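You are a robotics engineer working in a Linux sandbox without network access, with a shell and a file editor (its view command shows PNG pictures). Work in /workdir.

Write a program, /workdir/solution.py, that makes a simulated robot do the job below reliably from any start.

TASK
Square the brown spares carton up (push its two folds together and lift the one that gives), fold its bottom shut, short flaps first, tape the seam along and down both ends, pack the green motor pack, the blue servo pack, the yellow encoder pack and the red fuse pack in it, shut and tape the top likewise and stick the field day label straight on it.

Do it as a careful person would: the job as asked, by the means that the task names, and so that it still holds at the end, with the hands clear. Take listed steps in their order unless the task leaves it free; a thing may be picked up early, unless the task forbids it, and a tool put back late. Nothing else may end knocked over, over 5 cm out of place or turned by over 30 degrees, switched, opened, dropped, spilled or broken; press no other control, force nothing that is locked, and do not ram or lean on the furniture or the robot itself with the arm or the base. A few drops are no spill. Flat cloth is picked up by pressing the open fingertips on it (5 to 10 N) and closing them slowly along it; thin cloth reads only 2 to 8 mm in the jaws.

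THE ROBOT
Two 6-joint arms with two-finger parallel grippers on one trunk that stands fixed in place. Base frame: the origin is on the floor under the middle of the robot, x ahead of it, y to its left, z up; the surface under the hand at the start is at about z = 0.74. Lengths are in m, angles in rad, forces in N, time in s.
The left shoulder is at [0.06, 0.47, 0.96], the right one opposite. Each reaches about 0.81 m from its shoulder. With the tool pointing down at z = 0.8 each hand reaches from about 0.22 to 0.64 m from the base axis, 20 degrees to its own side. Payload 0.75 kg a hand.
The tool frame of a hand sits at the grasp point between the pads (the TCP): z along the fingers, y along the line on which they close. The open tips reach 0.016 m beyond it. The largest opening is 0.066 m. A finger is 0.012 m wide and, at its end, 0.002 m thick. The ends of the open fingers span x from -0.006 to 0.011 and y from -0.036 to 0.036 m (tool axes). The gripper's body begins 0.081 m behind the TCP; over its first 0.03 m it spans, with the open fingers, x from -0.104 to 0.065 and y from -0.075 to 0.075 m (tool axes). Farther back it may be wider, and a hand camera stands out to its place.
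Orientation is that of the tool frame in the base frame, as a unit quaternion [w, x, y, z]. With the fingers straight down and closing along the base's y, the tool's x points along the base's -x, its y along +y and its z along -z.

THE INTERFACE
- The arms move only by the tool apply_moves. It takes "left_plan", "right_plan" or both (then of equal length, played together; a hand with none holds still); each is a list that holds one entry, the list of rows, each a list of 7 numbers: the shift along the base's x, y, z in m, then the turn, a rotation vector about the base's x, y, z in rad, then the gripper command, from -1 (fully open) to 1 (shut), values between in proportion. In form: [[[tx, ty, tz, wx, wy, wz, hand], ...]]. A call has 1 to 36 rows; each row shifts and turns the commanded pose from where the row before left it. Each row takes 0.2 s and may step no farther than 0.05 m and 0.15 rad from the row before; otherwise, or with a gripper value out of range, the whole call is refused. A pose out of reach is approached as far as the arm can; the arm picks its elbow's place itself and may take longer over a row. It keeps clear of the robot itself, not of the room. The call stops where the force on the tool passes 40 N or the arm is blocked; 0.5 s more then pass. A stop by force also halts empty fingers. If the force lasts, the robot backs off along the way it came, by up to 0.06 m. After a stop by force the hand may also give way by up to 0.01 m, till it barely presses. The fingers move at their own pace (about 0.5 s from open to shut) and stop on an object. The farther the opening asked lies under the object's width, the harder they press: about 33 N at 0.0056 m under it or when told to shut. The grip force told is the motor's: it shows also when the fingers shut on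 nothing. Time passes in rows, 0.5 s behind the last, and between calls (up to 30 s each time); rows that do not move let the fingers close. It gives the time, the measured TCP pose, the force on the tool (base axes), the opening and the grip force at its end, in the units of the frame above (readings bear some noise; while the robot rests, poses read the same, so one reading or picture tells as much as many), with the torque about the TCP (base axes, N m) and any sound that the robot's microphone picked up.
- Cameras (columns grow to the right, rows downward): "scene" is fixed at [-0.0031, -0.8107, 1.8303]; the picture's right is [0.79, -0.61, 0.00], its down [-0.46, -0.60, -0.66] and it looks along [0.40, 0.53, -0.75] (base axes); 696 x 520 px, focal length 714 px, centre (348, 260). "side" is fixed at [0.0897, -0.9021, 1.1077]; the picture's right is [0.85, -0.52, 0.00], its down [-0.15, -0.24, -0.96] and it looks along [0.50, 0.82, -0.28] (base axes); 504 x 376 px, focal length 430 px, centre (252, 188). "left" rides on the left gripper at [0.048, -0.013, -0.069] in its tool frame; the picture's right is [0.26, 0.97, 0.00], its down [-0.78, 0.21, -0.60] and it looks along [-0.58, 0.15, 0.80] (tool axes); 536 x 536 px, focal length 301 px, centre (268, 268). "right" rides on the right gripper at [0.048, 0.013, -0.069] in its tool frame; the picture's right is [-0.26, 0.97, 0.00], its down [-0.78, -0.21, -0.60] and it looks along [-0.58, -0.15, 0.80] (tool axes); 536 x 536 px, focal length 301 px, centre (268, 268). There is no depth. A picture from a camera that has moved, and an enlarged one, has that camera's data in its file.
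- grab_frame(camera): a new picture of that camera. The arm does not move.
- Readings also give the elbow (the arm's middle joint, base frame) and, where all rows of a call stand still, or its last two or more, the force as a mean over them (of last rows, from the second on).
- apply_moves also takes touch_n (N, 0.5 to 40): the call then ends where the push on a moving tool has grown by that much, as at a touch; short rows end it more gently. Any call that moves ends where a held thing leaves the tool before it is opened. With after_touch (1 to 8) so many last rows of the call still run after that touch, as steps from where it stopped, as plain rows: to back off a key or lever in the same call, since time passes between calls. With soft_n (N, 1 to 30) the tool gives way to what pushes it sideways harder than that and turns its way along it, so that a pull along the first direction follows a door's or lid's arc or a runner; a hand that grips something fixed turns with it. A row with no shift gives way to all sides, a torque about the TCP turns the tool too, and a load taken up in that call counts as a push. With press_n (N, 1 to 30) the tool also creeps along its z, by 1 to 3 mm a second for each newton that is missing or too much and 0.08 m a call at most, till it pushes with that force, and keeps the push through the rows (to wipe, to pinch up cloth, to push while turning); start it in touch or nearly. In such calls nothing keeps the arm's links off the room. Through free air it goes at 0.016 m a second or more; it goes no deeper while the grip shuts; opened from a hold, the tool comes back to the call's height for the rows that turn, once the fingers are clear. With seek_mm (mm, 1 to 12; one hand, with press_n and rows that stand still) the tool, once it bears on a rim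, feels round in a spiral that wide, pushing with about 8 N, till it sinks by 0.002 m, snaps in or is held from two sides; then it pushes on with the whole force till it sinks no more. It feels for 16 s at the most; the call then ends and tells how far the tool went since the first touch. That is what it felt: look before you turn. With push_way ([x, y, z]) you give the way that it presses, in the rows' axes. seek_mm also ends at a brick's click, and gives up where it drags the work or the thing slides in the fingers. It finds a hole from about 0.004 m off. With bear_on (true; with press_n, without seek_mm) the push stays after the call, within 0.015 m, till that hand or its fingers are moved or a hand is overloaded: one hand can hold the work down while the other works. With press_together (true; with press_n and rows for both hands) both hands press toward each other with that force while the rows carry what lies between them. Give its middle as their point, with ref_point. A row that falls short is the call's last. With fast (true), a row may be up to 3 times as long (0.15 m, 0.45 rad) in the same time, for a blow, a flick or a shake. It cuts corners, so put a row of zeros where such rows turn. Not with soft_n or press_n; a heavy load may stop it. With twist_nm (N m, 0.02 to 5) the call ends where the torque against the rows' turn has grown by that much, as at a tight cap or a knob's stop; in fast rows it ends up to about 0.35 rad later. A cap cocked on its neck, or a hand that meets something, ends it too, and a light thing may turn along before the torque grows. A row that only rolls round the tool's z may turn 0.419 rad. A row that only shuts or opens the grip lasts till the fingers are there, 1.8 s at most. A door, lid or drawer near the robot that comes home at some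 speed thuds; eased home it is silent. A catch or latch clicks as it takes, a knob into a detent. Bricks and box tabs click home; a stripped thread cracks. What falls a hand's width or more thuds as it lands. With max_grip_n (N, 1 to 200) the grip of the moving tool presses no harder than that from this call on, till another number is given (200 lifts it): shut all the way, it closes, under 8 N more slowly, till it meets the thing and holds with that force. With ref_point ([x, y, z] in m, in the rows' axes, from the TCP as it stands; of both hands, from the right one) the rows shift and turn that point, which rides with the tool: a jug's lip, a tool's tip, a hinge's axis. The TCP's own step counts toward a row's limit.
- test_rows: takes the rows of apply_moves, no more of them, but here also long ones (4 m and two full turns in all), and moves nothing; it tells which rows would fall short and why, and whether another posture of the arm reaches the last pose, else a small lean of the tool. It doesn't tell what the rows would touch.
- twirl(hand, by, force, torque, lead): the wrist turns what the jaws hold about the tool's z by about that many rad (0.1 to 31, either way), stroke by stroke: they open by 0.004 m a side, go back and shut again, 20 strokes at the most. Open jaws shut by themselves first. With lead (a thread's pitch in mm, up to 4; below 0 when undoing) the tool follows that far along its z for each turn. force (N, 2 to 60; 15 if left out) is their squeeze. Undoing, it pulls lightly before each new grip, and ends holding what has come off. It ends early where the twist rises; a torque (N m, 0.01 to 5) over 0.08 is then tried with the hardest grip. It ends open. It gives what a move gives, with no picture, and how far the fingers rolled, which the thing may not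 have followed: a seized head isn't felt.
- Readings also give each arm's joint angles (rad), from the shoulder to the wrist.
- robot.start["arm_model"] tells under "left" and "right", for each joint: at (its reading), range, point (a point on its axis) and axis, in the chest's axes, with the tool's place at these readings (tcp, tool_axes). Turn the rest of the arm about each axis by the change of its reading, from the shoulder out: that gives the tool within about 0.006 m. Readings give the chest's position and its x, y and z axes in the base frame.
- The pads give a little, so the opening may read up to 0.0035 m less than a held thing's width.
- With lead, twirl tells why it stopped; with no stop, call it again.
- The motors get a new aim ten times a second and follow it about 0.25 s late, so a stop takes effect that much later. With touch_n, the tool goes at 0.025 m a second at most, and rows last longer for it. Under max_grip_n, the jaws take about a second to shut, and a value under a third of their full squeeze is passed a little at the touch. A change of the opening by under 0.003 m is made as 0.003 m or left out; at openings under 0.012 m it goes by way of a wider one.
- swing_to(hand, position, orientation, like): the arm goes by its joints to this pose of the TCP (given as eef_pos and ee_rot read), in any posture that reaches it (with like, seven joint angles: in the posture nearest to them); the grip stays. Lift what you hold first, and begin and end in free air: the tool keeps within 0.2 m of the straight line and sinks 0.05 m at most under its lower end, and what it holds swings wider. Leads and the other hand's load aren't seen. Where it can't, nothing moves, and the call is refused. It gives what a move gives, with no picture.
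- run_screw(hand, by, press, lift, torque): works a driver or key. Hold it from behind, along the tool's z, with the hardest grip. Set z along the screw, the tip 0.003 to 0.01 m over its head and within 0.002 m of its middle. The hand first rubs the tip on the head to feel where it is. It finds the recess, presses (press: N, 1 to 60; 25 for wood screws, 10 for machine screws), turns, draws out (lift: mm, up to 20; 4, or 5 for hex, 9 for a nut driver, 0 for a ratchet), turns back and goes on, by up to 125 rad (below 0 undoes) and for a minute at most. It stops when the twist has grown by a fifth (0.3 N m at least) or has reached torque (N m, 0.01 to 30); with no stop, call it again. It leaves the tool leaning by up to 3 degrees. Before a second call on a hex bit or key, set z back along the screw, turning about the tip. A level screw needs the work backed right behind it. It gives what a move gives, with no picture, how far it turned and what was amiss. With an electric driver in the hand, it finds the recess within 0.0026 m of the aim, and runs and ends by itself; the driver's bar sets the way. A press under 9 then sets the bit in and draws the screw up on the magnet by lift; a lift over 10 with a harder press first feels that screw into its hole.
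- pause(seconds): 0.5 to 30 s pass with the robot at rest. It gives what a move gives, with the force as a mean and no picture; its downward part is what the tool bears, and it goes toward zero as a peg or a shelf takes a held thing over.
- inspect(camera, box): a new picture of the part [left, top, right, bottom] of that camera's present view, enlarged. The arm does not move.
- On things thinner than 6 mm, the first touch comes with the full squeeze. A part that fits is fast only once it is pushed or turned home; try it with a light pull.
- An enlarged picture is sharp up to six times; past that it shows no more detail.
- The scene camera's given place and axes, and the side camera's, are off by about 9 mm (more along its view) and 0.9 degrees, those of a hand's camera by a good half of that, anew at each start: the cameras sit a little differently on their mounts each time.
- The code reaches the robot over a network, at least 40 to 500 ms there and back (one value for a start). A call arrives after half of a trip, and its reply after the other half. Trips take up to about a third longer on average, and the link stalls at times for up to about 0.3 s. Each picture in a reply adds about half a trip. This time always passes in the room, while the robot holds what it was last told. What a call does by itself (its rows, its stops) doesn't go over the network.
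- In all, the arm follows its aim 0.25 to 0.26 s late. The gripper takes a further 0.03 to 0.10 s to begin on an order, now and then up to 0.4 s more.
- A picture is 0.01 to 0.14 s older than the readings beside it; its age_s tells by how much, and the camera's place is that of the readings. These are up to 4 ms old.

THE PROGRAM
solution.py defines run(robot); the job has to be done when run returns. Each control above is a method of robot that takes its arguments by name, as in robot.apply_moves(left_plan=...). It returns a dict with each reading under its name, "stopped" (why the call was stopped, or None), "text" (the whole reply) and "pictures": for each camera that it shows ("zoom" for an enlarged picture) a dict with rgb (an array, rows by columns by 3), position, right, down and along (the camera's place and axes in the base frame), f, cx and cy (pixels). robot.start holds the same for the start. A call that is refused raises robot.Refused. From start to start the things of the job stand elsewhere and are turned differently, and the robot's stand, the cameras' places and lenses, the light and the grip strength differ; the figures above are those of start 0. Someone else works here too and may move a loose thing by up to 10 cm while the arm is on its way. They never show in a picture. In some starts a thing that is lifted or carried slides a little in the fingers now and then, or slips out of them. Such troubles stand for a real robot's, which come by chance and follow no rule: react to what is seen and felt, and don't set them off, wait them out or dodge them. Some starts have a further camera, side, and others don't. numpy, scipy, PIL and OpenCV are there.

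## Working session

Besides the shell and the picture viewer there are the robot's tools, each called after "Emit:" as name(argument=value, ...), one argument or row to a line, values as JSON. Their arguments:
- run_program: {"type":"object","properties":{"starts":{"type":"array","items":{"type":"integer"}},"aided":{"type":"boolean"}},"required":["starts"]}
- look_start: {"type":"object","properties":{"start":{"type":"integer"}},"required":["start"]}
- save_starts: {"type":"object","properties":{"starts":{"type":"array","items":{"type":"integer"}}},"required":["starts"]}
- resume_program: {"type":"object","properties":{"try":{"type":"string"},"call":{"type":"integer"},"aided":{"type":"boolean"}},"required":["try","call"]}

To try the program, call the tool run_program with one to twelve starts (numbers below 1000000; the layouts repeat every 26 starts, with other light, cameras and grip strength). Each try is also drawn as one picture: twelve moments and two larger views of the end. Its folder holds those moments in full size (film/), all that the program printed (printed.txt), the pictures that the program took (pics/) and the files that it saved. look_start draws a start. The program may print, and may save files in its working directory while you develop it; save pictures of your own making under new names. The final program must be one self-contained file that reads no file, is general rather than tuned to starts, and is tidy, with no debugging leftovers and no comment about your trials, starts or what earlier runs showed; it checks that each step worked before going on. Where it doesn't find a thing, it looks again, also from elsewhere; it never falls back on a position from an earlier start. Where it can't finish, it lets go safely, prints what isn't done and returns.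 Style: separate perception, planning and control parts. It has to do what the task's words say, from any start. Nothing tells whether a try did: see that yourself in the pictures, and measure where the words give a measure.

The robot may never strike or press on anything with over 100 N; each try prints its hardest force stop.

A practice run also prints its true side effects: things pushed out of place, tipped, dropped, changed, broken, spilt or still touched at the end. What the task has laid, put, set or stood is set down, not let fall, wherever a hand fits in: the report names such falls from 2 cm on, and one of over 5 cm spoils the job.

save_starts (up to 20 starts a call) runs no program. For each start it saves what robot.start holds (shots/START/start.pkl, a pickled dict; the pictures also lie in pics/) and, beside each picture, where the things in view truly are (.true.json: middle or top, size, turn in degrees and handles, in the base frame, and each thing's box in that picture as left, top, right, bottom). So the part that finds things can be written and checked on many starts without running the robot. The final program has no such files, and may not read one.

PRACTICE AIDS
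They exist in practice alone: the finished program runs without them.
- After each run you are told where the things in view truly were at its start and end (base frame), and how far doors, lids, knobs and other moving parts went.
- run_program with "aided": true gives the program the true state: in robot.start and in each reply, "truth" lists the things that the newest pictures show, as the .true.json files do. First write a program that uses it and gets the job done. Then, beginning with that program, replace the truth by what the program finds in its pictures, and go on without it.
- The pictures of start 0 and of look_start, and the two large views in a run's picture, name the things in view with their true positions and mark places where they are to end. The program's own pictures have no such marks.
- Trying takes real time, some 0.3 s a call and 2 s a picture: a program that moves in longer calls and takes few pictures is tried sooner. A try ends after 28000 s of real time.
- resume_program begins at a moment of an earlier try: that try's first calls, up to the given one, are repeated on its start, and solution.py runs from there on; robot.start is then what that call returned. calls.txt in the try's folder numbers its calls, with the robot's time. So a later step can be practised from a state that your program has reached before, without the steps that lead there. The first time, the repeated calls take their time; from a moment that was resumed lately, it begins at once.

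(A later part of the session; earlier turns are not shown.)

```bash
cd /workdir && cat src/f_plan.py
```

```text
# ======================================================================
# Planning: room, reach and places. A margin of 1 is ample; under 0 a move can't be made.
# ======================================================================

SAFE_LEVEL = TABLE + 0.32
STAND = Block.spanning(Pose(), (-0.3, 0.17), (-0.7, 0.7), (0, 0.85))
GIVE = 0.004  # m by which a hand aims beyond its place for each newton that it exerts

# Balls (x, y, z, radius) that cover a shut finger and the rest of a hand, in the tool frame.
FINGER_BALLS = np.array([(0.002, 0.001, 0.012, 0.004), (0, 0.005, -0.005, 0.008), (0, 0.01, -0.028, 0.015),
                         (0, 0.014, -0.055, 0.022)])
HAND_BALLS = np.array([(0, -0.055, -0.095, 0.022), (0, 0, -0.095, 0.03), (0, 0.055, -0.095, 0.022), (0, 0, -0.14, 0.04),
                       (0, 0, -0.2, 0.04), (0.05, 0, -0.08, 0.026), (-0.08, 0, -0.125, 0.03)])


def outline(*things):
    """Tiny balls all over things."""
    points = np.concatenate([block.surface() for thing in things for block in thing.blocks()])
    return np.column_stack([points, np.full(len(points), 0.001)])


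def swept(balls, poses):
    return np.concatenate([np.column_stack([pose(balls[:, :3]), balls[:, 3]]) for pose in poses])


def apart(balls, others):
    distances = np.linalg.norm(balls[:, None, :3] - others[None, :, :3], axis=2)
    return float((distances - balls[:, 3:] - others[:, 3]).min())


def distance_from(block, balls):
    """How far a block is from the nearest of the balls."""
    return float((block.distance(balls[:, :3]) - balls[:, 3]).min())


def choose(options, margins, purpose):
    """Of (cost, option) pairs, the option whose least margin is best for its cost."""
    best, choice = -math.inf, None
    for cost, option in sorted(options, key=lambda pair: pair[0]):
        least = 1.0
        if least - cost <= best:
            break
        for margin in margins(option):
            least = min(least, margin)
            if least <= max(0.0, best + cost):
                break
        else:
            best, choice = least - cost, option
    if choice is None:
        raise Trouble("there is no room or no reach to " + purpose)
    return choice


def places(xs, ys, yaws):
    """Frames on the table, on a grid given by (first, last, step) three times; the turn is in degrees."""
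    ranges = [np.arange(first, last + step / 2, step) for first, last, step in (xs, ys, yaws)]
    return [flat_pose(x, y, TABLE, rad(yaw)) for x, y, yaw in itertools.product(*ranges)]


def effort(a, b):
    """The cost of moving a thing between two frames."""
    return norm((b.p - a.p)[:2]) + 0.2 * abs(wrap(b.yaw - a.yaw))


Move = collections.namedtuple("Move", "paths gap")  # each hand's waypoints, and the jaws' gap


class Grasp(collections.namedtuple("Grasp", "side block grip gap")):
    """A hand's move onto a pack; the grip is its pose in the frame of the pack's block."""

    @property
    def paths(self):
        return {self.side: descent(self.block.pose * self.grip)}


class GunGrasp(collections.namedtuple("GunGrasp", "frame grip")):
    """The right hand's move onto the lying gun, whose frame this is."""

    side, gap = "right", 0.052

    @property
    def paths(self):
        return {"right": fetching(self.frame * self.grip)}


class Labelling(collections.namedtuple("Labelling", "side label flip skew tilt")):
    """A hand's move onto the label, with its grip and the lean of the other hand as it presses the label on."""

    gap = 0.03

    @property
    def paths(self):
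        return {self.side: peeling(self.label, self.flip, self.skew)}


class World:
    """What is known to stand where."""

    def __init__(self, edge, things, clutter_points):
        self.edge, self.things, self.clutter = edge, things, cKDTree(clutter_points)
        self.lifted = None  # the name of a thing that a hand has taken from its place
        self.packed = {}  # the blocks of the packs that are done with, in the carton's frame

    def but(self, name, thing):
        """The world as it would be with a thing elsewhere."""
        other = copy.copy(self)
        other.things = {**self.things, name: thing}
        return other

    def clearance(self, balls, without=()):
        points = balls[:, :3]
        distance = self.clutter.query(points, distance_upper_bound=0.12)[0] - 0.004
        blocks = [block for name, thing in self.things.items() if name not in (*without, self.lifted)
                  for block in thing.blocks()]
        for block in blocks + [STAND]:
            distance = np.minimum(distance, block.distance(points))
        return float((distance - balls[:, 3]).min())

    def room_inside(self, balls):
        """The margin for reaching into the open carton. The fingers may brush its walls."""
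        carton = self.things["carton"]
        body, *flaps = carton.blocks()
        shaft = Block(body.pose, body.size + (0.016, 0.016, 1))
        low = balls[balls[:, 2] < TABLE + carton.hinge]
        packs = [Block(carton.frame * block.pose, block.size) for block in self.packed.values()]
        return min([float(np.min(-shaft.distance(low[:, :3]) - low[:, 3], initial=1))]
                   + [distance_from(block, balls) + 0.012 for block in flaps]
                   + [distance_from(block, balls) + 0.009 for block in packs]) / 0.015

    def room(self, balls, without=()):
        over_table = 1.0 if "table" in without else (balls[:, 2] - balls[:, 3] - TABLE).min() / 0.005
        return min(over_table, (self.clearance(balls, without) - 0.003) / 0.022)


class Planner:
    def __init__(self, models, world):
        self.models, self.world = models, world

    def with_carton(self, carton):
        return Planner(self.models, self.world.but("carton", carton))

    def balls(self, side, poses, gap, held=None):
        """Balls that cover a hand, what it holds (balls in the tool frame) and its forearm, at all these poses."""
        model, finger = self.models[side], FINGER_BALLS + (0, gap / 2, 0, 0)
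        hand = np.concatenate([finger, finger * (1, -1, 1, 1), HAND_BALLS] + ([] if held is None else [held]))
        wrists = np.array([pose.p - model.hand * pose.R[:, 2] for pose in poses])
        elbows = model.elbows(wrists)
        forearm = np.concatenate([wrists + k * (elbows - wrists) for k in (0.2, 0.4, 0.6, 0.8, 1.0)])
        return np.concatenate([swept(hand, poses), np.column_stack([forearm, np.full(len(forearm), 0.035)])])

    def margins(self, move, without=(), held=None):
        for side, path in move.paths.items():
            yield self.models[side].rate(path)[0]
        for side, path in move.paths.items():
            yield self.world.room(self.balls(side, along(path), move.gap, held), without)
            aims = [pose.shifted(GIVE * pose.load[:3]) for pose in path]
            yield distance_from(STAND, self.balls(side, aims, move.gap)) / 0.025

    def route(self, side, here, goal, gap, held, others, heavy):
        """Joint angles to pass through on a clear way to a goal; others are the balls of the other arm."""
        model = self.models[side]

        def lowered(k):
            """The posture a part of the way along in which what the hand holds is no higher than it has to be."""
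            q = np.add(here, k * np.subtract(goal, here))
            q[4] = math.copysign(max(abs(q[4]), BENT), q[4])
            point = model.chain(here)[0].toward(model.chain(goal)[0], k).p
            for point[2] in np.arange(TABLE + 0.07, SAFE_LEVEL + 0.1, 0.02):
                for _ in range(3):
                    for solution in model.solve(Pose(point, model.chain(q)[0].R))[:1]:
                        q[:3] = solution[:3]
                if clearance(tuple(q), tuple(q)) > 0.04:
                    break
            return tuple(q)

        def retreats(q):
            """Postures higher up and nearer the shoulder, each as a list of one stop; and the empty list."""
            pose = model.chain(q)[0]
            rise, inward = max(SAFE_LEVEL - pose.p[2], 0), unit((model.shoulder - pose.p) * (1, 1, 0))
            tracks = [model.follow(along([pose, pose.shifted(up * Z + back * inward)]), q)
                      for up, back in ((rise / 2, 0.02), (rise, 0.04), (rise + 0.08, 0.08), (rise, 0.18))]
            return [[]] + [[tuple(track[-1])] for track in tracks
                           if track is not None and model.room(track) > 0.05 and (track[:, 4] * q[4]).min() > 0]

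        @functools.cache
        def clearance(a, b):
            track = np.concatenate([np.linspace(c, d, 2 + int(np.abs(d - c).max() / 0.08))
                                    for c, d in itertools.pairwise(model.stops(a, b))])
            balls = self.balls(side, [model.chain(q)[0] for q in track], gap, held)
            return min(self.world.clearance(balls), apart(balls, others) - 0.01, (balls[:, 2] - balls[:, 3]).min() - TABLE)

        here, goal, home = tuple(here), tuple(goal), tuple(model.solve(self.home(side))[0])
        ends = min(clearance(here, here), clearance(goal, goal))
        floor, ample = min(0.0, ends - 0.006), min(0.03, ends - 0.002)
        ways = [[here] + up + aside + over + [goal] for up in retreats(here) for aside in ([], [home]) for over in retreats(goal)]
        options = [(0.02 * len(way) + 0.02 * np.abs(np.diff(way, axis=0)).max(1).sum(), way) for way in ways]
        if heavy and np.abs(np.subtract(goal, here)).max() > 0.8:
            options.append((-0.5, [here, *map(lowered, np.linspace(0, 1, 7)[1:-1]), goal]))
        way = choose(options, lambda way: ((clearance(*leg) - floor) / (ample - floor) for leg in zip(way, way[1:])),
                     "move the %s hand" % side)
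        return np.array(way[1:])

    def home(self, side):
        return Pose((0.33, SIGN[side] * 0.36, SAFE_LEVEL), lean(vec(-1, SIGN[side] * 0.4, 0), 10))

    def watch(self, side, target, distance, toward, slant):
        """A move to where a hand's camera sees a target well, from about this bearing, distance and slant."""
        options = [(0.01 * abs(steeper) + 0.004 * abs(aside) + 2 * more,
                    Move({side: [watching(target, heading(toward + rad(aside)), distance + more, slant - steeper)]}, MAX_GAP))
                   for steeper in (20, 10, 0, -10, -20) for aside in (-30, 0, 30) for more in (0, 0.06, 0.15)]

        def margins(move):
            yield from self.margins(move)
            yield (self.world.clearance(self.balls(side, move.paths[side], MAX_GAP)) - 0.02) / 0.03

        return choose(options, margins, "look with the %s hand" % side)

    # ---- the flat carton

    def drag(self, start, goal):
        """The move that takes the flat carton to a goal: by the right hand alone where it needn't turn."""
        def paths(side, spots):
            shoulder = self.models[side].shoulder
            for spot in (vec(x, y, 0) for x, y in spots):
                ends = [start.middle(spot), goal.middle(spot)]
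                reach = max(norm((end - shoulder)[:2]) for end in ends)
                if reach < 0.66 and min(end[0] for end in ends) > self.world.edge + 0.02:
                    path = dragging(start, goal, spot, shoulder, float(np.interp(reach, (0.57, 0.63), (5, 16))))
                    yield spot, functools.cache(lambda path=path: min(
                        self.margins(Move({side: path}, 0.03), ("carton", *PACKS)))), path

        if abs(wrap(goal.frame.yaw - start.frame.yaw)) < rad(4):
            options = [(norm(spot), ([margin], {"right": path}))
                       for spot, margin, path in paths("right", itertools.product((-0.06, 0, 0.06), repeat=2))]
        else:
            spots = list(itertools.product((-0.165, -0.11, 0, 0.11, 0.165), (-0.105, 0, 0.105)))
            options = [(3 * (0.4 - norm(a - b)), ([left_margin, right_margin], {"left": left, "right": right}))
                       for (a, left_margin, left), (b, right_margin, right)
                       in itertools.product(paths("left", spots), paths("right", spots))
                       if norm(a - b) > 0.24 and min(l.p[1] - r.p[1] for l, r in zip(left, right)) > 0.1]
        return Move(choose(options, lambda option: (margin() for margin in option[0]), "drag the carton")[1], 0.03)

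    def sliding_room(self, start, goal):
        balls = swept(outline(Sleeve.flat(0, 0, 0)) - (0, 0, TABLE, 0), along([start.middle, goal.middle], 0.02, 0.1))
        return self.world.room(balls, ("carton", "table", *PACKS))

    def squaring_margins(self, frame):
        yield (frame.p[0] - self.world.edge - 0.075) / 0.03
        yield from self.margins(Move(squaring(frame), 0), ("carton", "table", *PACKS))
        leaning = [Sleeve(frame * Pose(-0.01 * X), rad(angle)) for angle in (22, 45, 68, 90, 112, 135)]
        yield self.world.room(outline(Sleeve(frame), *leaning), ("carton", "table", *PACKS))

    def squaring_place(self, flat):
        options = [(1.5 * effort(flat.middle, place), Sleeve.flat(*place.p[:2], place.yaw))
                   for place in places((0.34, 0.5, 0.02), (-0.32, -0.14, 0.02), (-100, -60, 5))]
        straight = [(cost - 0.1, Sleeve.flat(*option.middle.p[:2], flat.frame.yaw)) for cost, option in options
                    if abs(wrap(option.frame.yaw - flat.frame.yaw)) < rad(2.5)]
        return choose([(-0.3, flat)] + straight + options, lambda option: self.squaring_margins(option.frame),
                      "square the carton")

    def way(self, flat, goal):
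        """The places through which the flat carton is dragged to a goal, turning it a part of the way at a time."""
        if goal is flat:
            return [flat]
        angle = wrap(goal.frame.yaw - flat.frame.yaw)
        turns = math.ceil((abs(angle) - rad(4)) / rad(35))
        spots = [tuple(place.p[:2]) for place in places((0.32, 0.5, 0.02), (-0.32, -0.12, 0.02), (0, 0, 1))]
        first, last = (0, *flat.middle.p[:2]), (turns, *goal.middle.p[:2])

        @functools.cache
        def at(stop):
            lying = Sleeve.flat(*stop[1:], flat.frame.yaw + angle * stop[0] / max(turns, 1))
            return lying, min(1.0, (stop[1] - self.world.edge - 0.07) / 0.03, self.sliding_room(lying, lying))

        queue, reached = [(0.0, [first])], set()
        while queue:
            cost, stops = heapq.heappop(queue)
            stop = stops[-1]
            if stop in reached:
                continue
            if len(stops) > 1:
                (before, had), (lying, has) = at(stops[-2]), at(stop)
                if self.sliding_room(before, lying) < min(had, has, 0.3) - 0.1 or not self.can(self.drag, before, lying):
                    continue
            if stop == last:
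                return [at(stop)[0] for stop in stops]
            reached.add(stop)
            onward = [(stop[0] + 1, *spot) for spot in spots + [last[1:]] if math.dist(spot, stop[1:]) < 0.07]
            for step in ([last] if stop[0] == turns else onward) + [(0, *spot) for spot in spots if stop == first]:
                if step == last or at(step)[1] > 0.1:
                    heapq.heappush(queue, (cost + 0.25 - 0.1 * at(step)[1] + math.dist(step[1:], stop[1:]), stops + [step]))
        raise Trouble("there is no room to turn the flat carton")

    @staticmethod
    def can(plan, *arguments):
        try:
            plan(*arguments)
        except Trouble:
            return False
        return True

    # ---- the carton between both hands

    def carry(self, start, goal, rolls, without=()):
        """Both hands' move between two axes of the carton, with one of these rolls; and its margin."""
        def margins(paths):
            return self.margins(Move(paths, 0.045), ("carton", *without))

        def best(roll):
            styles = list(itertools.product((0, 20, -20, 40, -40), (13, 17), [0.17]) if roll else
                          itertools.product([0], (17, 35, 56), (0.17, 0.09)))
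            force = 14 if self.world.packed else 8
            paths = {side: choose([(0.005 * abs(aside) - over + 0.17,
                                    carrying(side, start, goal, first + aside, roll, tilt, over, force))
                                   for first in (0, 180) for aside, tilt, over in styles],
                                  lambda path: margins({side: path}), "carry the carton") for side in SIDES}
            return Move(paths, 0.045), min(margins(paths))

        return choose([(0.0, best(roll)) for roll in rolls if self.can(best, roll)], lambda option: option[1:],
                      "carry the carton")

    def on_flaps(self, bending, carton):
        """Both hands' move on two flaps."""
        return Move({side: choose([(0.03 * abs(more), bending(carton, side, more)) for more in (0, 2, 4, -7, -14)],
                                  lambda path: [2 * self.models[side].rate(path)[0]], "fold a flap") for side in SIDES},
                    0.04 if bending is folding_short else 0)

    def work_moves(self, carton):
        """All that the hands do at the standing carton: the moves, each with what is held in it."""
        yield Move({"left": holding_flaps(carton) + holding_aside(carton)}, MAX_GAP), None
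        for grip in (gun_grip(), sagged(gun_grip(), 1.3)):
            yield Move({"right": taping(carton, grip)}, 0.02), swept(outline(Gun(Pose())), [grip.inv()])
        yield self.on_flaps(folding_short, carton), None
        yield self.on_flaps(spreading, carton), None
        yield self.on_flaps(folding_long, carton.folded(0, 0, *[-STAY * spread_angle(carton)] * 2)), None
        if not carton.inverted:
            for name, size in PACKS.items():
                yield Move({"right": descent(stowed(carton, name, PACKS)[0] * pack_grip(size), 0.2)}, MAX_GAP), None

    def work_margins(self, frame):
        cartons = [Carton(frame, inverted, (0, 0, 0, 0)) for inverted in (True, False)]
        yield (cartons[1].pieces()[0][:, 0].min() - self.world.edge + 0.04) / 0.04
        yield self.world.room(outline(cartons[1].folded(0, 0, -90, -90)), ("carton", "table", *PACKS))
        try:
            for move, held in itertools.chain(*map(self.work_moves, cartons)):
                yield from self.margins(move, ("carton", "gun", *PACKS), held)
            yield self.carry(*map(clamp_axis, cartons), (180, -180), PACKS)[1] + 0.1
        except Trouble:
            yield -1.0

    def work_place(self):
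        usual = flat_pose(0.42, -0.18, TABLE, rad(30))
        return choose([(effort(usual, place), place) for place in places((0.34, 0.48, 0.01), (-0.24, -0.12, 0.02),
                                                                        (10, 40, 5))],
                      self.work_margins, "work on the carton")

    def traffic(self, way, work):
        """Low balls that cover what the carton and the hands sweep through in the whole job."""
        lying = way[-1]
        upright = Carton(work, False, np.radians((0, 0, -90, -90)))
        moves = [(self.drag(a, b), None) for a, b in zip(way, way[1:])] + [(Move(squaring(lying.frame), 0), None)]
        moves += [*self.work_moves(Carton(work, True, (0, 0, 0, 0))), *self.work_moves(upright.folded(0, 0, 0, 0))]
        for axis in [clamp_axis(upright)] + [clamp_axis(Sleeve(lying.frame * Pose(x * X), rad(90))) for x in (0, -0.04)]:
            moves.append((Move({side: [fork(side, axis, roll, 0.03) for roll in (0, 180)] for side in SIDES}, 0.045), None))
        balls = np.concatenate(
            [self.balls(side, along(path), move.gap, held) for move, held in moves for side, path in move.paths.items()]
            + [swept(outline(Sleeve.flat(0, 0, 0)) - (0, 0, TABLE, 0), along([flat.middle for flat in way], 0.02, 0.1)),
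               outline(upright, *(Sleeve(lying.frame * Pose(x * X), rad(135)) for x in (0, -0.04)))])
        return balls[balls[:, 2] - balls[:, 3] < TABLE + 0.07]

    # ---- the packs

    @staticmethod
    def grasps(side, block, stowing=False, straight=False):
        """A hand's ways to take a pack, with their costs. The jaws set the pack square to themselves."""
        slants = [(0, 0)] + [(9, 0), (-9, 0), (17, 0), (-17, 0), (0, 14), (0, -14)] * (not straight)
        for tilt, (sideways, askew), spun, play in itertools.product(
                (8, 0, 16) + (24, 32, 40) * (not stowing), slants, map(block.spun, range(4)), (0.026, 0.018, 0.011)):
            width, grip = spun.size[1] + 0.006 * bool(askew), pack_grip(spun.size, tilt)
            if width < 0.056 and not (stowing and spun.size[1] > spun.size[0]):
                gripped = spun.pose * Pose().turned(turn(Z, rad(askew)) @ turn(X, rad(sideways)), grip(TIP))
                yield (0.012 * abs(tilt - 8) + 0.03 * abs(sideways) + 0.02 * abs(askew)
                       + 20 * (0.026 - play + width - min(block.size[:2])),
                       Grasp(side, Block(gripped, spun.size), grip, min(width + play, MAX_GAP)))

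    def grasp(self, name, side, block, stowing=False):
        """The best grasp of a pack: on the table, or in the carton to put it right."""
        carton = self.world.things["carton"]
        inside = isinstance(carton, Carton) and carton.holds(block)

        def margins(grasp):
            yield from self.margins(grasp, (name,) + ("carton",) * inside)
            if inside:
                yield self.world.room_inside(self.balls(side, along(grasp.paths[side]), grasp.gap))

        return choose(self.grasps(side, block, stowing, stowing and not inside), margins, "take the %s pack" % name)

    def first_to_move(self, names):
        """Which of these packs is best moved first, and by which hand. The right one has to hand it over."""
        options = [(cost + 0.25 * (side == "right") - 0.1 * grasp.block.pose.p[1], (name, grasp)) for name in names
                   for side in SIDES for cost, grasp in self.grasps(side, self.world.things[name])]
        name, grasp = choose(options, lambda option: self.margins(option[1], option[:1]), "take a pack out of the way")
        return name, grasp.side

    def spot(self, name, grasp, suits, costs):
        """Where a grasped pack is best put down: a free place that suits."""
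        shoulder = self.models[grasp.side].shoulder

        def margins(block):
            yield (block.corners()[:, 0].min() - self.world.edge) / 0.02
            yield (self.world.clearance(outline(block), (name,)) - 0.01) / 0.035
            yield from suits(block)
            yield from self.margins(grasp._replace(block=block), (name,))

        return choose([(costs(place.p) + 0.002 * abs(aside),
                        standing_on(TABLE, grasp.block.size, *place.p[:2], bearing(shoulder - place.p) + rad(aside)))
                       for place in places((0.28, 0.58, 0.02), (-0.12, 0.46, 0.02), (0, 0, 1))
                       for aside in (0, 45, -45, 90, -90)], margins, "put the %s pack down" % name)

    def handing_over(self, name, grasp):
        """Where a grasped pack is put down for the other hand to take it."""
        taker = OTHER[grasp.side]

        def suits(block):
            yield (0.64 - norm((block.pose.p - self.models[taker].shoulder)[:2])) / 0.04
            yield max(min(self.margins(Grasp(taker, spun, pack_grip(spun.size), MAX_GAP), (name,)))
                      for spun in map(block.spun, range(4)) if spun.size[1] <= spun.size[0])

        return self.spot(name, grasp, suits, lambda point: norm(point[:2] - (0.36, 0.02)))

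    def in_the_way(self, name, traffic, work):
        """Whether a pack lies in the traffic, or will be out of reach once the carton stands at its work place."""
        block, later = self.world.things[name], self.with_carton(Carton(work, False, np.radians((0, 0, -60, -60))))
        return distance_from(block, traffic) < 0.01 or not (self.can(later.grasp, name, "left", block)
                                                            or self.can(later.grasp, name, "right", block, True))

    def parking(self, name, grasp, traffic):
        """Where the left hand puts a grasped pack to have it out of the traffic."""
        return self.spot(name, grasp, lambda spot: [(distance_from(spot, traffic) - 0.018) / 0.02],
                         lambda point: 1.5 * norm((point - grasp.block.pose.p)[:2]))

    # ---- the gun

    def gun_grasp(self, carton):
        """A grasp of the gun with which the carton can be taped. The jaws set right a gun that lies a little askew."""
        frame = self.world.things["gun"].frame

        def margins(grasp):
            yield from self.margins(grasp, ("gun",))
            for times in (0, 1.3):
                yield self.models["right"].rate(taping(carton, sagged(grasp.grip, times)))[0]

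        return choose([(0.01 * (31 - tilt) + 0.025 * abs(askew),
                        GunGrasp(frame.turned(turn(Z, rad(askew)), frame(gun_grip().p)), gun_grip(tilt)))
                       for tilt in (31, 27, 23, 19) for askew in (0, 7, -7)], margins, "take the tape gun")

    def gun_return(self, frame, grip):
        """The move that lays the gun down where it was, or nearly so."""
        return choose([(0.03 * abs(askew), GunGrasp(frame.turned(turn(Z, rad(askew))), grip)) for askew in (0, 8, -8, 16, -16)],
                      lambda move: self.margins(move, ("gun", "table")), "lay the tape gun down")

    def gun_hoisting(self, home):
        """The move that takes a fallen gun back to where it was, or near there; and that place."""
        gun = self.world.things["gun"]

        def margins(option):
            move, place = option
            yield self.world.room(outline(Gun(place)), ("gun", "table")) + 0.5
            yield from self.margins(move, ("gun", "table"))
            hanging = np.array([(*pose.p - Z * 0.2, 0.06) for pose in along(move.paths["right"][3:5])])
            yield self.world.room(hanging, ("gun",))

        styles = list(itertools.product((1, -1), itertools.product((0, 20, -20), (5, -20), (-15, -40))))
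        return choose([(0.005 * np.abs(tilts).sum() + 4 * effort(home, place),
                        (Move({"right": hoisting(gun, place, sign, tilts, self.models["right"].shoulder)}, 0.052), place))
                       for place in (home.shifted(vec(x, y, 0)) for x in (0, -0.05) for y in (0, 0.04, -0.04, 0.08))
                       for sign, tilts in styles], margins, "put the fallen tape gun back")

    # ---- the label

    def labelling(self):
        """The best way to take the label and stick it on, and its margin."""
        carton, label = self.world.things["carton"], self.world.things["feeder"].frame

        def margins(way):
            place = label_place(carton, way.side)
            dabs = dabbing(place, 0.031, way.tilt) + dabbing(place, -0.033, way.tilt)
            yield from self.margins(way, ("feeder",))
            yield from self.margins(Move({way.side: laying(place, way.flip, way.skew)}, 0.01), ("carton",))
            yield from self.margins(Move({OTHER[way.side]: dabs}, 0.03), ("carton",))

        way = choose([(0.02 * abs(skew) + 0.005 * (tilt - 25), Labelling(side, label, flip, skew, tilt))
                      for side in SIDES for flip in (1, -1) for skew in (0, 15, -15, 30, -30) for tilt in (25, 40, 55)],
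                     margins, "take the label and stick it on")
        return way, min(margins(way)) - 0.02 * abs(way.skew)

    def labelling_place(self):
        """Where the shut carton has to stand for the label to be taken and stuck on."""
        carton = self.world.things["carton"]

        def margins(moved):
            if moved is not carton:
                yield (moved.pieces()[0][:, 0].min() - self.world.edge + 0.01) / 0.03
                frames = along([carton.frame, moved.frame])
                yield self.world.room(outline(*map(carton.moved, frames)), ("carton", "table")) + 0.2
            planner = self.with_carton(moved)
            yield planner.labelling()[1] if self.can(planner.labelling) else -1.0
            if moved is not carton:
                move = clamp_axis(carton), clamp_axis(moved), (0,)
                yield self.carry(*move)[1] if self.can(self.carry, *move) else -1.0

        return choose([(-0.5, carton)] + [(effort(carton.frame, place), carton.moved(place)) for place in
                                          places((0.33, 0.45, 0.03), (-0.34, 0.18, 0.04), (-15, 45, 15))],
                      margins, "take the label and stick it on")
```

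```bash
cd /workdir && cat src/g_rig.py src/h_hands.py
```

```text
# ======================================================================
# Control: moving the arms
# ======================================================================

ROW_TIME = 0.2


class Arm:
    """One arm: turns true tool poses into commands that make up for its offsets, sag and friction."""

    def __init__(self, side, start):
        self.side = side
        self.model = ArmModel(start["arm_model"][side], np.array(start["chest position"], float))
        self.offsets = np.zeros(6)  # true joint angles less the readings
        self.jaws = -1.0
        self.weight, self.balance = 0.0, np.zeros(3)  # of what it holds, in the tool frame
        self.update(start)
        self.hold()

    def update(self, reply):
        w, x, y, z = reply[self.side + "_ee_rot"]
        self.reported = Pose(reply[self.side + "_eef_pos"], Rotation.from_quat([x, y, z, w]).as_matrix())
        self.read = np.array(reply[self.side + "_joint angles"], float)[self.model.used]
        self.force = np.array(reply[self.side + "_ft_force"], float)
        self.gap = float(reply[self.side + "_finger_gap"])

    def correct(self, offsets):
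        self.offsets = offsets
        self.model.limits = self.model.ranges + np.column_stack([np.maximum(offsets, 0), np.minimum(offsets, 0)])

    @property
    def q(self):
        return self.read + self.offsets

    @property
    def pose(self):
        return self.model.chain(self.q)[0]

    def hold(self):
        """Take over the robot's own state after a stop: it aims at where it stands."""
        self.aim, self.sent, self.wanted = self.pose, self.reported, self.read
        self.lead, self.trim = np.zeros(6), np.zeros(6)

    def track(self, poses):
        track = self.model.follow(poses, self.q)
        if track is None or self.model.room(track) < 0:
            raise Trouble("a move of the %s arm is out of reach" % self.side)
        return track

    def bearing_load(self, pose, q):
        """The joint angles to aim at for the hand to be at a pose, whose true joint angles are q."""
        return q - self.offsets + self.model.give(q, pose.pushing(Z * self.weight, pose(self.balance)).load)

    def row(self, pose, q):
        wanted = self.bearing_load(pose, q) + self.trim
        self.lead = np.clip(self.lead + 10 * (wanted - self.wanted), -JOINT_FRICTION, JOINT_FRICTION)
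        command = self.model.chain(wanted + self.lead)[0]
        step = np.r_[command.p - self.sent.p, to_rotvec(command.R @ self.sent.R.T)]
        step[:3] *= min(1.0, 0.0495 / max(norm(step[:3]), 1e-9))
        step[3:] *= min(1.0, 0.149 / max(norm(step[3:]), 1e-9))
        self.sent = Pose(self.sent.p + step[:3], from_rotvec(step[3:]) @ self.sent.R)
        self.aim, self.wanted = pose, wanted
        return [float(v) for v in step] + [self.jaws]

    @property
    def aimed(self):
        return self.track([self.aim])[0]


class Rig:
    """Both arms. Goals are true tool poses, given as {side: pose or list of poses}."""

    def __init__(self, robot):
        self.robot = robot
        self.arms = {s: Arm(s, robot.start) for s in SIDES}

    def __getitem__(self, side):
        return self.arms[side]

    def note(self, reply, sides):
        """Take in the reply to a call in which these hands took part."""
        for arm in self.arms.values():
            arm.update(reply)
        if reply["stopped"]:
            for side in sides:
                self[side].hold()
            raise Trouble(reply["stopped"])
        return reply

    def jump(self, side, q):
        """Let the robot go to these near joint angles by its own way; its aim is known from then on."""
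        arm = self[side]
        aim = arm.model.chain(q)[0]
        wanted, like = arm.bearing_load(aim, q), np.zeros(7)
        like[arm.model.used] = wanted
        command = arm.model.chain(wanted)[0]
        x, y, z, w = Rotation.from_matrix(command.R).as_quat()
        self.note(self.robot.swing_to(hand=side, position=command.p.tolist(), orientation=[w, x, y, z], like=like.tolist()),
                  [side])
        arm.hold()
        arm.aim, arm.sent, arm.wanted = aim, command, wanted

    def take_over(self, side):
        self.jump(side, self[side].q)

    def play(self, paths):
        """Send each hand's poses, one a row."""
        tracks = {s: list(zip(poses, self[s].track(poses))) for s, poses in paths.items()}
        for first in range(0, max(len(t) for t in tracks.values()), 36):
            plans = {s + "_plan": [[self[s].row(*step) for step in t[first:first + 36]]] for s, t in tracks.items()}
            if "out of reach" in self.note(self.robot.apply_moves(**plans), tracks)["text"]:
                for side in tracks:
                    self.take_over(side)
                raise Trouble("a move fell short")

    def go(self, paths, speed=0.15, spin=0.6):
        """Move through waypoints along straight lines; the hands reach their n-th waypoints together."""
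        paths = {s: [self[s].aim] + (p if isinstance(p, list) else [p]) for s, p in paths.items()}
        legs = max(len(p) for p in paths.values()) - 1
        paths = {s: p + [p[-1]] * (legs + 1 - len(p)) for s, p in paths.items()}
        steps = {s: [] for s in paths}
        for i in range(legs):
            seconds = 0.0
            for s, p in paths.items():
                distance, angle = p[i].gap(p[i + 1])
                seconds = max(seconds, distance / speed, angle / spin, norm(p[i + 1].load - p[i].load) / 12)
                if distance > 0.05:
                    self[s].trim = np.zeros(6)
            rows = max(1, math.ceil(seconds / ROW_TIME - 1e-6))
            for s, p in paths.items():
                steps[s] += [p[i].toward(p[i + 1], k / rows) for k in range(1, rows + 1)]
        self.play(steps)

    def set_jaws(self, side, gap):
        jaws = float(np.clip(1 - 2 * gap / MAX_GAP, -1, 1))
        if jaws != self[side].jaws:
            self[side].jaws = jaws
            self.play({side: [self[side].aim]})

    def settle(self, sides, tolerance=0.0015, tries=2):
        """In free air, bring the hands onto their aims by making up for what the joints still miss."""
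        for _ in range(tries):
            late = [self[s] for s in sides if self[s].pose.gap(self[s].aim)[0] > tolerance]
            for arm in late:
                arm.trim = arm.trim + np.clip(arm.aimed - arm.q, -0.03, 0.03)
            if late:
                self.play({arm.side: [arm.aim] for arm in late})

    def swing(self, goals, speed=0.22, spin=0.7):
        """Go to joint angles. The robot's own planner takes a wrist through its straight posture."""
        starts, rows = {}, 0
        for side, goal in goals.items():
            arm = self[side]
            arm.trim = np.zeros(6)
            stops = arm.model.stops(arm.aimed, goal)
            if len(stops) > 2:
                self.swing({side: stops[1]}, speed, spin)
                self.jump(side, stops[2])
            starts[side] = arm.aimed
            probe = [arm.model.chain(q)[0] for q in np.linspace(starts[side], goal, 13)]
            seconds = 12 * max(max(np.divide(a.gap(b), (speed, spin))) for a, b in zip(probe, probe[1:]))
            rows = max(rows, math.ceil(seconds / ROW_TIME - 0.01))
        if rows:
            self.play({s: [self[s].model.chain(q)[0] for q in np.linspace(starts[s], goals[s], rows + 1)[1:]] for s in goals})

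    def pause(self, seconds):
        self.note(self.robot.pause(seconds=seconds), SIDES)


class Eyes:
    """Takes pictures and places them with the calibration."""

    def __init__(self, robot, rig):
        self.robot, self.rig = robot, rig
        self.calibration = Calibration({side: rig[side].model for side in SIDES})
        self.gains = {}

    def view(self, camera):
        return View(self.robot.grab_frame(camera=camera)["pictures"][camera], camera, self.rig.arms.get(camera))

    def read(self, view, hiding=None):
        """The view as a sight, without what lies behind the hiding balls."""
        self.calibration.place(view)
        if hiding is not None:
            view.cover(hiding)
        return Sight(view, self.gains[view.camera])

    def calibrate(self, views):
        if self.calibration.fit(views) > 0.003:
            raise Trouble("the pictures don't agree well enough to calibrate the arms")
        for camera in Calibration.CAMERAS:
            self.gains[camera] = white_balance([view for view in views if view.camera == camera])
        for side in SIDES:
            self.rig[side].correct(self.calibration.offsets(side))
            self.rig.take_over(side)
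        return [self.read(view) for view in views]


def part(move, first, last=None):
    """Some of a move's waypoints."""
    return {side: path[first:last] for side, path in move.paths.items()}


class Hands:
    """Takes the hands about the room on clear ways."""

    def __init__(self, rig, planner):
        self.rig, self.planner = rig, planner
        self.held = dict.fromkeys(SIDES)  # balls that cover what each hand holds, in its tool frame

    def balls(self, side):
        return self.planner.balls(side, [self.rig[side].aim], self.rig[side].gap, self.held[side])

    def travel(self, side, path, gap=None, other_stays=False):
        """Bring a hand to the start of a path, in the posture that suits all of it. The other hand makes way.

        A heavy thing is carried low, and turned the short way round.
        """
        arm, held = self.rig[side], self.held[side]
        margin, goal = arm.model.rate(path, arm.aimed)
        if margin < -0.2:
            raise Trouble("a move of the %s arm is out of reach" % side)
        if arm.weight:
            goal = min((q for room, q in arm.model.postures(path) if room >= min(margin, 0.1)),
                       key=functools.partial(arm.model.turning, arm.aimed))
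        widest = arm.gap if gap is None or held is not None else max(arm.gap, gap)

        def route():
            return self.planner.route(side, arm.aimed, goal, widest, held, self.balls(OTHER[side]), arm.weight > 0)

        if np.abs(goal - arm.aimed).max() > 0.002:
            if not other_stays and (apart(self.planner.balls(side, along(path), widest, held), self.balls(OTHER[side])) < 0.05
                                    or not self.planner.can(route)):
                self.rest(OTHER[side])
            for q in route():
                self.rig.swing({side: q}, spin=0.7 if held is None else 0.4)
        if gap is not None and held is None:
            self.rig.set_jaws(side, gap)

    def begin(self, move):
        for k, (side, path) in enumerate(move.paths.items()):
            there = self.rig[side].aim.gap(path[0])[0] < 0.02
            self.travel(side, path, move.gap, k > 0 or there and len(move.paths) > 1)

    def rest(self, side):
        self.travel(side, [self.planner.home(side)], other_stays=True)

    def hold(self, side, thing=None, grip=None, weight=0.0, balance=(0, 0, 0)):
        """Note what a hand holds from now on: a thing in its own frame, and the hand's pose in that frame."""
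        arm = self.rig[side]
        self.held[side] = None if thing is None else swept(outline(thing), [grip.inv()])
        arm.weight, arm.balance = weight, np.zeros(3) if thing is None else grip.inv()(balance)

    def withdraw(self, side):
        """Draw a hand out of whatever it is doing: a little back, and up."""
        arm = self.rig[side]
        here = arm.pose
        inward = unit((arm.model.shoulder - here.p) * (1, 1, 0))
        rise = max(SAFE_LEVEL - 0.05 - here.p[2], 0)
        for height, back in ((rise, 0), (rise, 0.04), (rise / 2, 0.04), (0, 0)) if rise else ():
            drawn = here.shifted(-here.R[:, 2] * 0.025)
            path = [here, drawn, drawn.shifted(Z * height + inward * back)]
            if self.planner.can(arm.track, along(path)):
                self.rig.go({side: path}, speed=0.08)
                break
        self.rig.take_over(side)


class Scout:
    """Keeps the planner's world up to date by looking at it."""

    def __init__(self, eyes, hands):
        self.eyes, self.hands, self.rig, self.planner = eyes, hands, hands.rig, hands.planner
        self.fallen = {}  # the points of the table over which things have left a hand

    def sights(self, cameras):
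        """Pictures from where the cameras are now."""
        return [self.eyes.read(self.eyes.view(camera), np.concatenate(
            [self.hands.balls(side) for side in SIDES if side != camera])) for camera in cameras]

    def look(self, target, sides, distance, around=0, slant=35):
        """Pictures of a target by those of these hands that get to see it, from their shoulders' side or so far round."""
        sights = []
        for side in sides:
            view = side, target, distance, bearing(self.rig[side].model.shoulder - target) + rad(around), slant
            if self.hands.held[side] is None and self.planner.can(self.planner.watch, *view):
                self.hands.begin(self.planner.watch(*view))
                sights += self.sights([side])
        return sights

    def look_at_end(self, side):
        """A picture of the end of the carton that is toward a hand, and of its top."""
        carton = self.planner.world.things["carton"]
        target = carton.frame((0, SIGN[side] * END, carton.top - 0.01))
        self.hands.begin(self.planner.watch(side, target, 0.24, bearing(target - carton.frame.p), 45))
        return self.sights([side])[0]

    def look_inside(self, name):
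        """Find the open carton anew from right above, and a pack if it is in there."""
        world = self.planner.world
        sights = [sight for around in (70, -20)
                  for sight in self.look(world.things["carton"].frame(Z * 0.05), ["right"], 0.29, around, 12)]
        carton = self.locate("carton", sights=sights)
        tops = [block.corners()[:, 2].max() for block in world.packed.values()]
        block = find_pack(sights, name, TABLE + vec(FLOOR, *tops))
        return block if block and carton.holds(block) else None

    def look_at_label(self):
        """The angle by which the label is askew on the carton; None if it is not on there."""
        sights = self.look(self.planner.world.things["carton"].frame(Z * TALL), SIDES, 0.33, 0, 25)
        place = label_place(self.locate("carton", sights=sights), "left")
        label = find_label(sights, place)
        return label and abs(wrap(label.yaw - place.yaw))

    def sweep(self):
        """Pictures of the whole table."""
        sights = []
        for side, y in (("left", 0.4), ("left", 0.2), ("left", 0), ("right", -0.1), ("right", -0.35), ("right", -0.6)):
            for x, around in ((0.36, 25), (0.54, -25)):
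                sights += self.look(vec(x, y, TABLE), [side], 0.36, around)
        return sights + self.sights(["scene"])

    def survey(self):
        """Calibrate the arms and the cameras, and find everything."""
        rig, views = self.rig, []
        for side in SIDES:
            rig.take_over(side)
            rig.set_jaws(side, MAX_GAP)
        for k, poses in enumerate(zip(*(surveying(side, rig[side].model.shoulder) for side in SIDES))):
            rig.swing({side: rig[side].model.rate([pose], rig[side].aimed)[1] for side, pose in zip(SIDES, poses)})
            views += [self.eyes.view(camera) for camera in SIDES + ("scene",) * (k in (0, len(SURVEY) - 1))]
        sights = self.eyes.calibrate(views)
        if self.chart(sights):
            missing = self.chart(sights + self.sweep())
            if missing:
                raise Trouble("not to be seen: " + ", ".join(TITLES[name] for name in missing))

    def chart(self, sights):
        """Make the world from these pictures; returns the names of the things that they don't show."""
        things = {name: thing for name in COLOURS if (thing := self.find(sights, name))}
        edge = table_edge(sights)
        known = [block for thing in things.values() for block in thing.blocks()]
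        self.planner.world = World(edge, things, clutter(sights, edge, known))
        return [name for name in COLOURS if name not in things]

    @staticmethod
    def find(sights, name, guess=None):
        if name in PACKS:
            return find_pack(sights, name)
        if name != "carton":
            return find_gun(sights) if name == "gun" else find_feeder(sights)
        if guess is None:
            return find_flat_carton(sights)
        return find_sleeve(sights, guess) if isinstance(guess, Sleeve) else find_carton(sights, guess)

    def locate(self, name, sides=None, sights=()):
        """Find a thing anew: in the pictures given, then from near where it was, then all over the table."""
        things, sights = self.planner.world.things, list(sights)
        target = self.fallen.pop(name, middle(things[name]))
        sides = sides or (SIDES if name == "carton" else ["left" if target[1] > -0.03 else "right"])
        distance = 0.4 if name == "carton" else 0.3
        looks = [functools.partial(self.look, target, sides, distance + more, around)
                 for more, around in ((0, 0), (0.06, 50), (0.06, -50))]
        if name == "gun":
            looks[0] = lambda: self.look(target, sides, 0.38, 45, 25) + self.look(target, sides, distance)
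        for look in [list] * bool(sights) + looks + [self.sweep]:
            sights += look()
            thing = sights and self.find(sights, name, things[name])
            if name in PACKS and isinstance(things["carton"], Carton):
                if things["carton"].holds(thing) if thing else look is looks[0]:
                    thing = self.look_inside(name)
            if thing:
                things[name] = thing
                return thing
        raise Trouble("the %s is not to be seen" % TITLES[name])

    def stays(self, name, sides):
        """Whether a thing that these hands have come to is where it was taken to be. If not, it is found anew."""
        before = self.planner.world.things[name]
        sights = self.sights([side for side in sides if self.hands.held[side] is None])
        if name not in PACKS and shown_in_place(sights + self.sights(["scene"]), COLOURS[name], before):
            return True
        now = self.locate(name, sights=sights if name in PACKS else ())
        return norm(middle(now) - middle(before)) < 0.015
```

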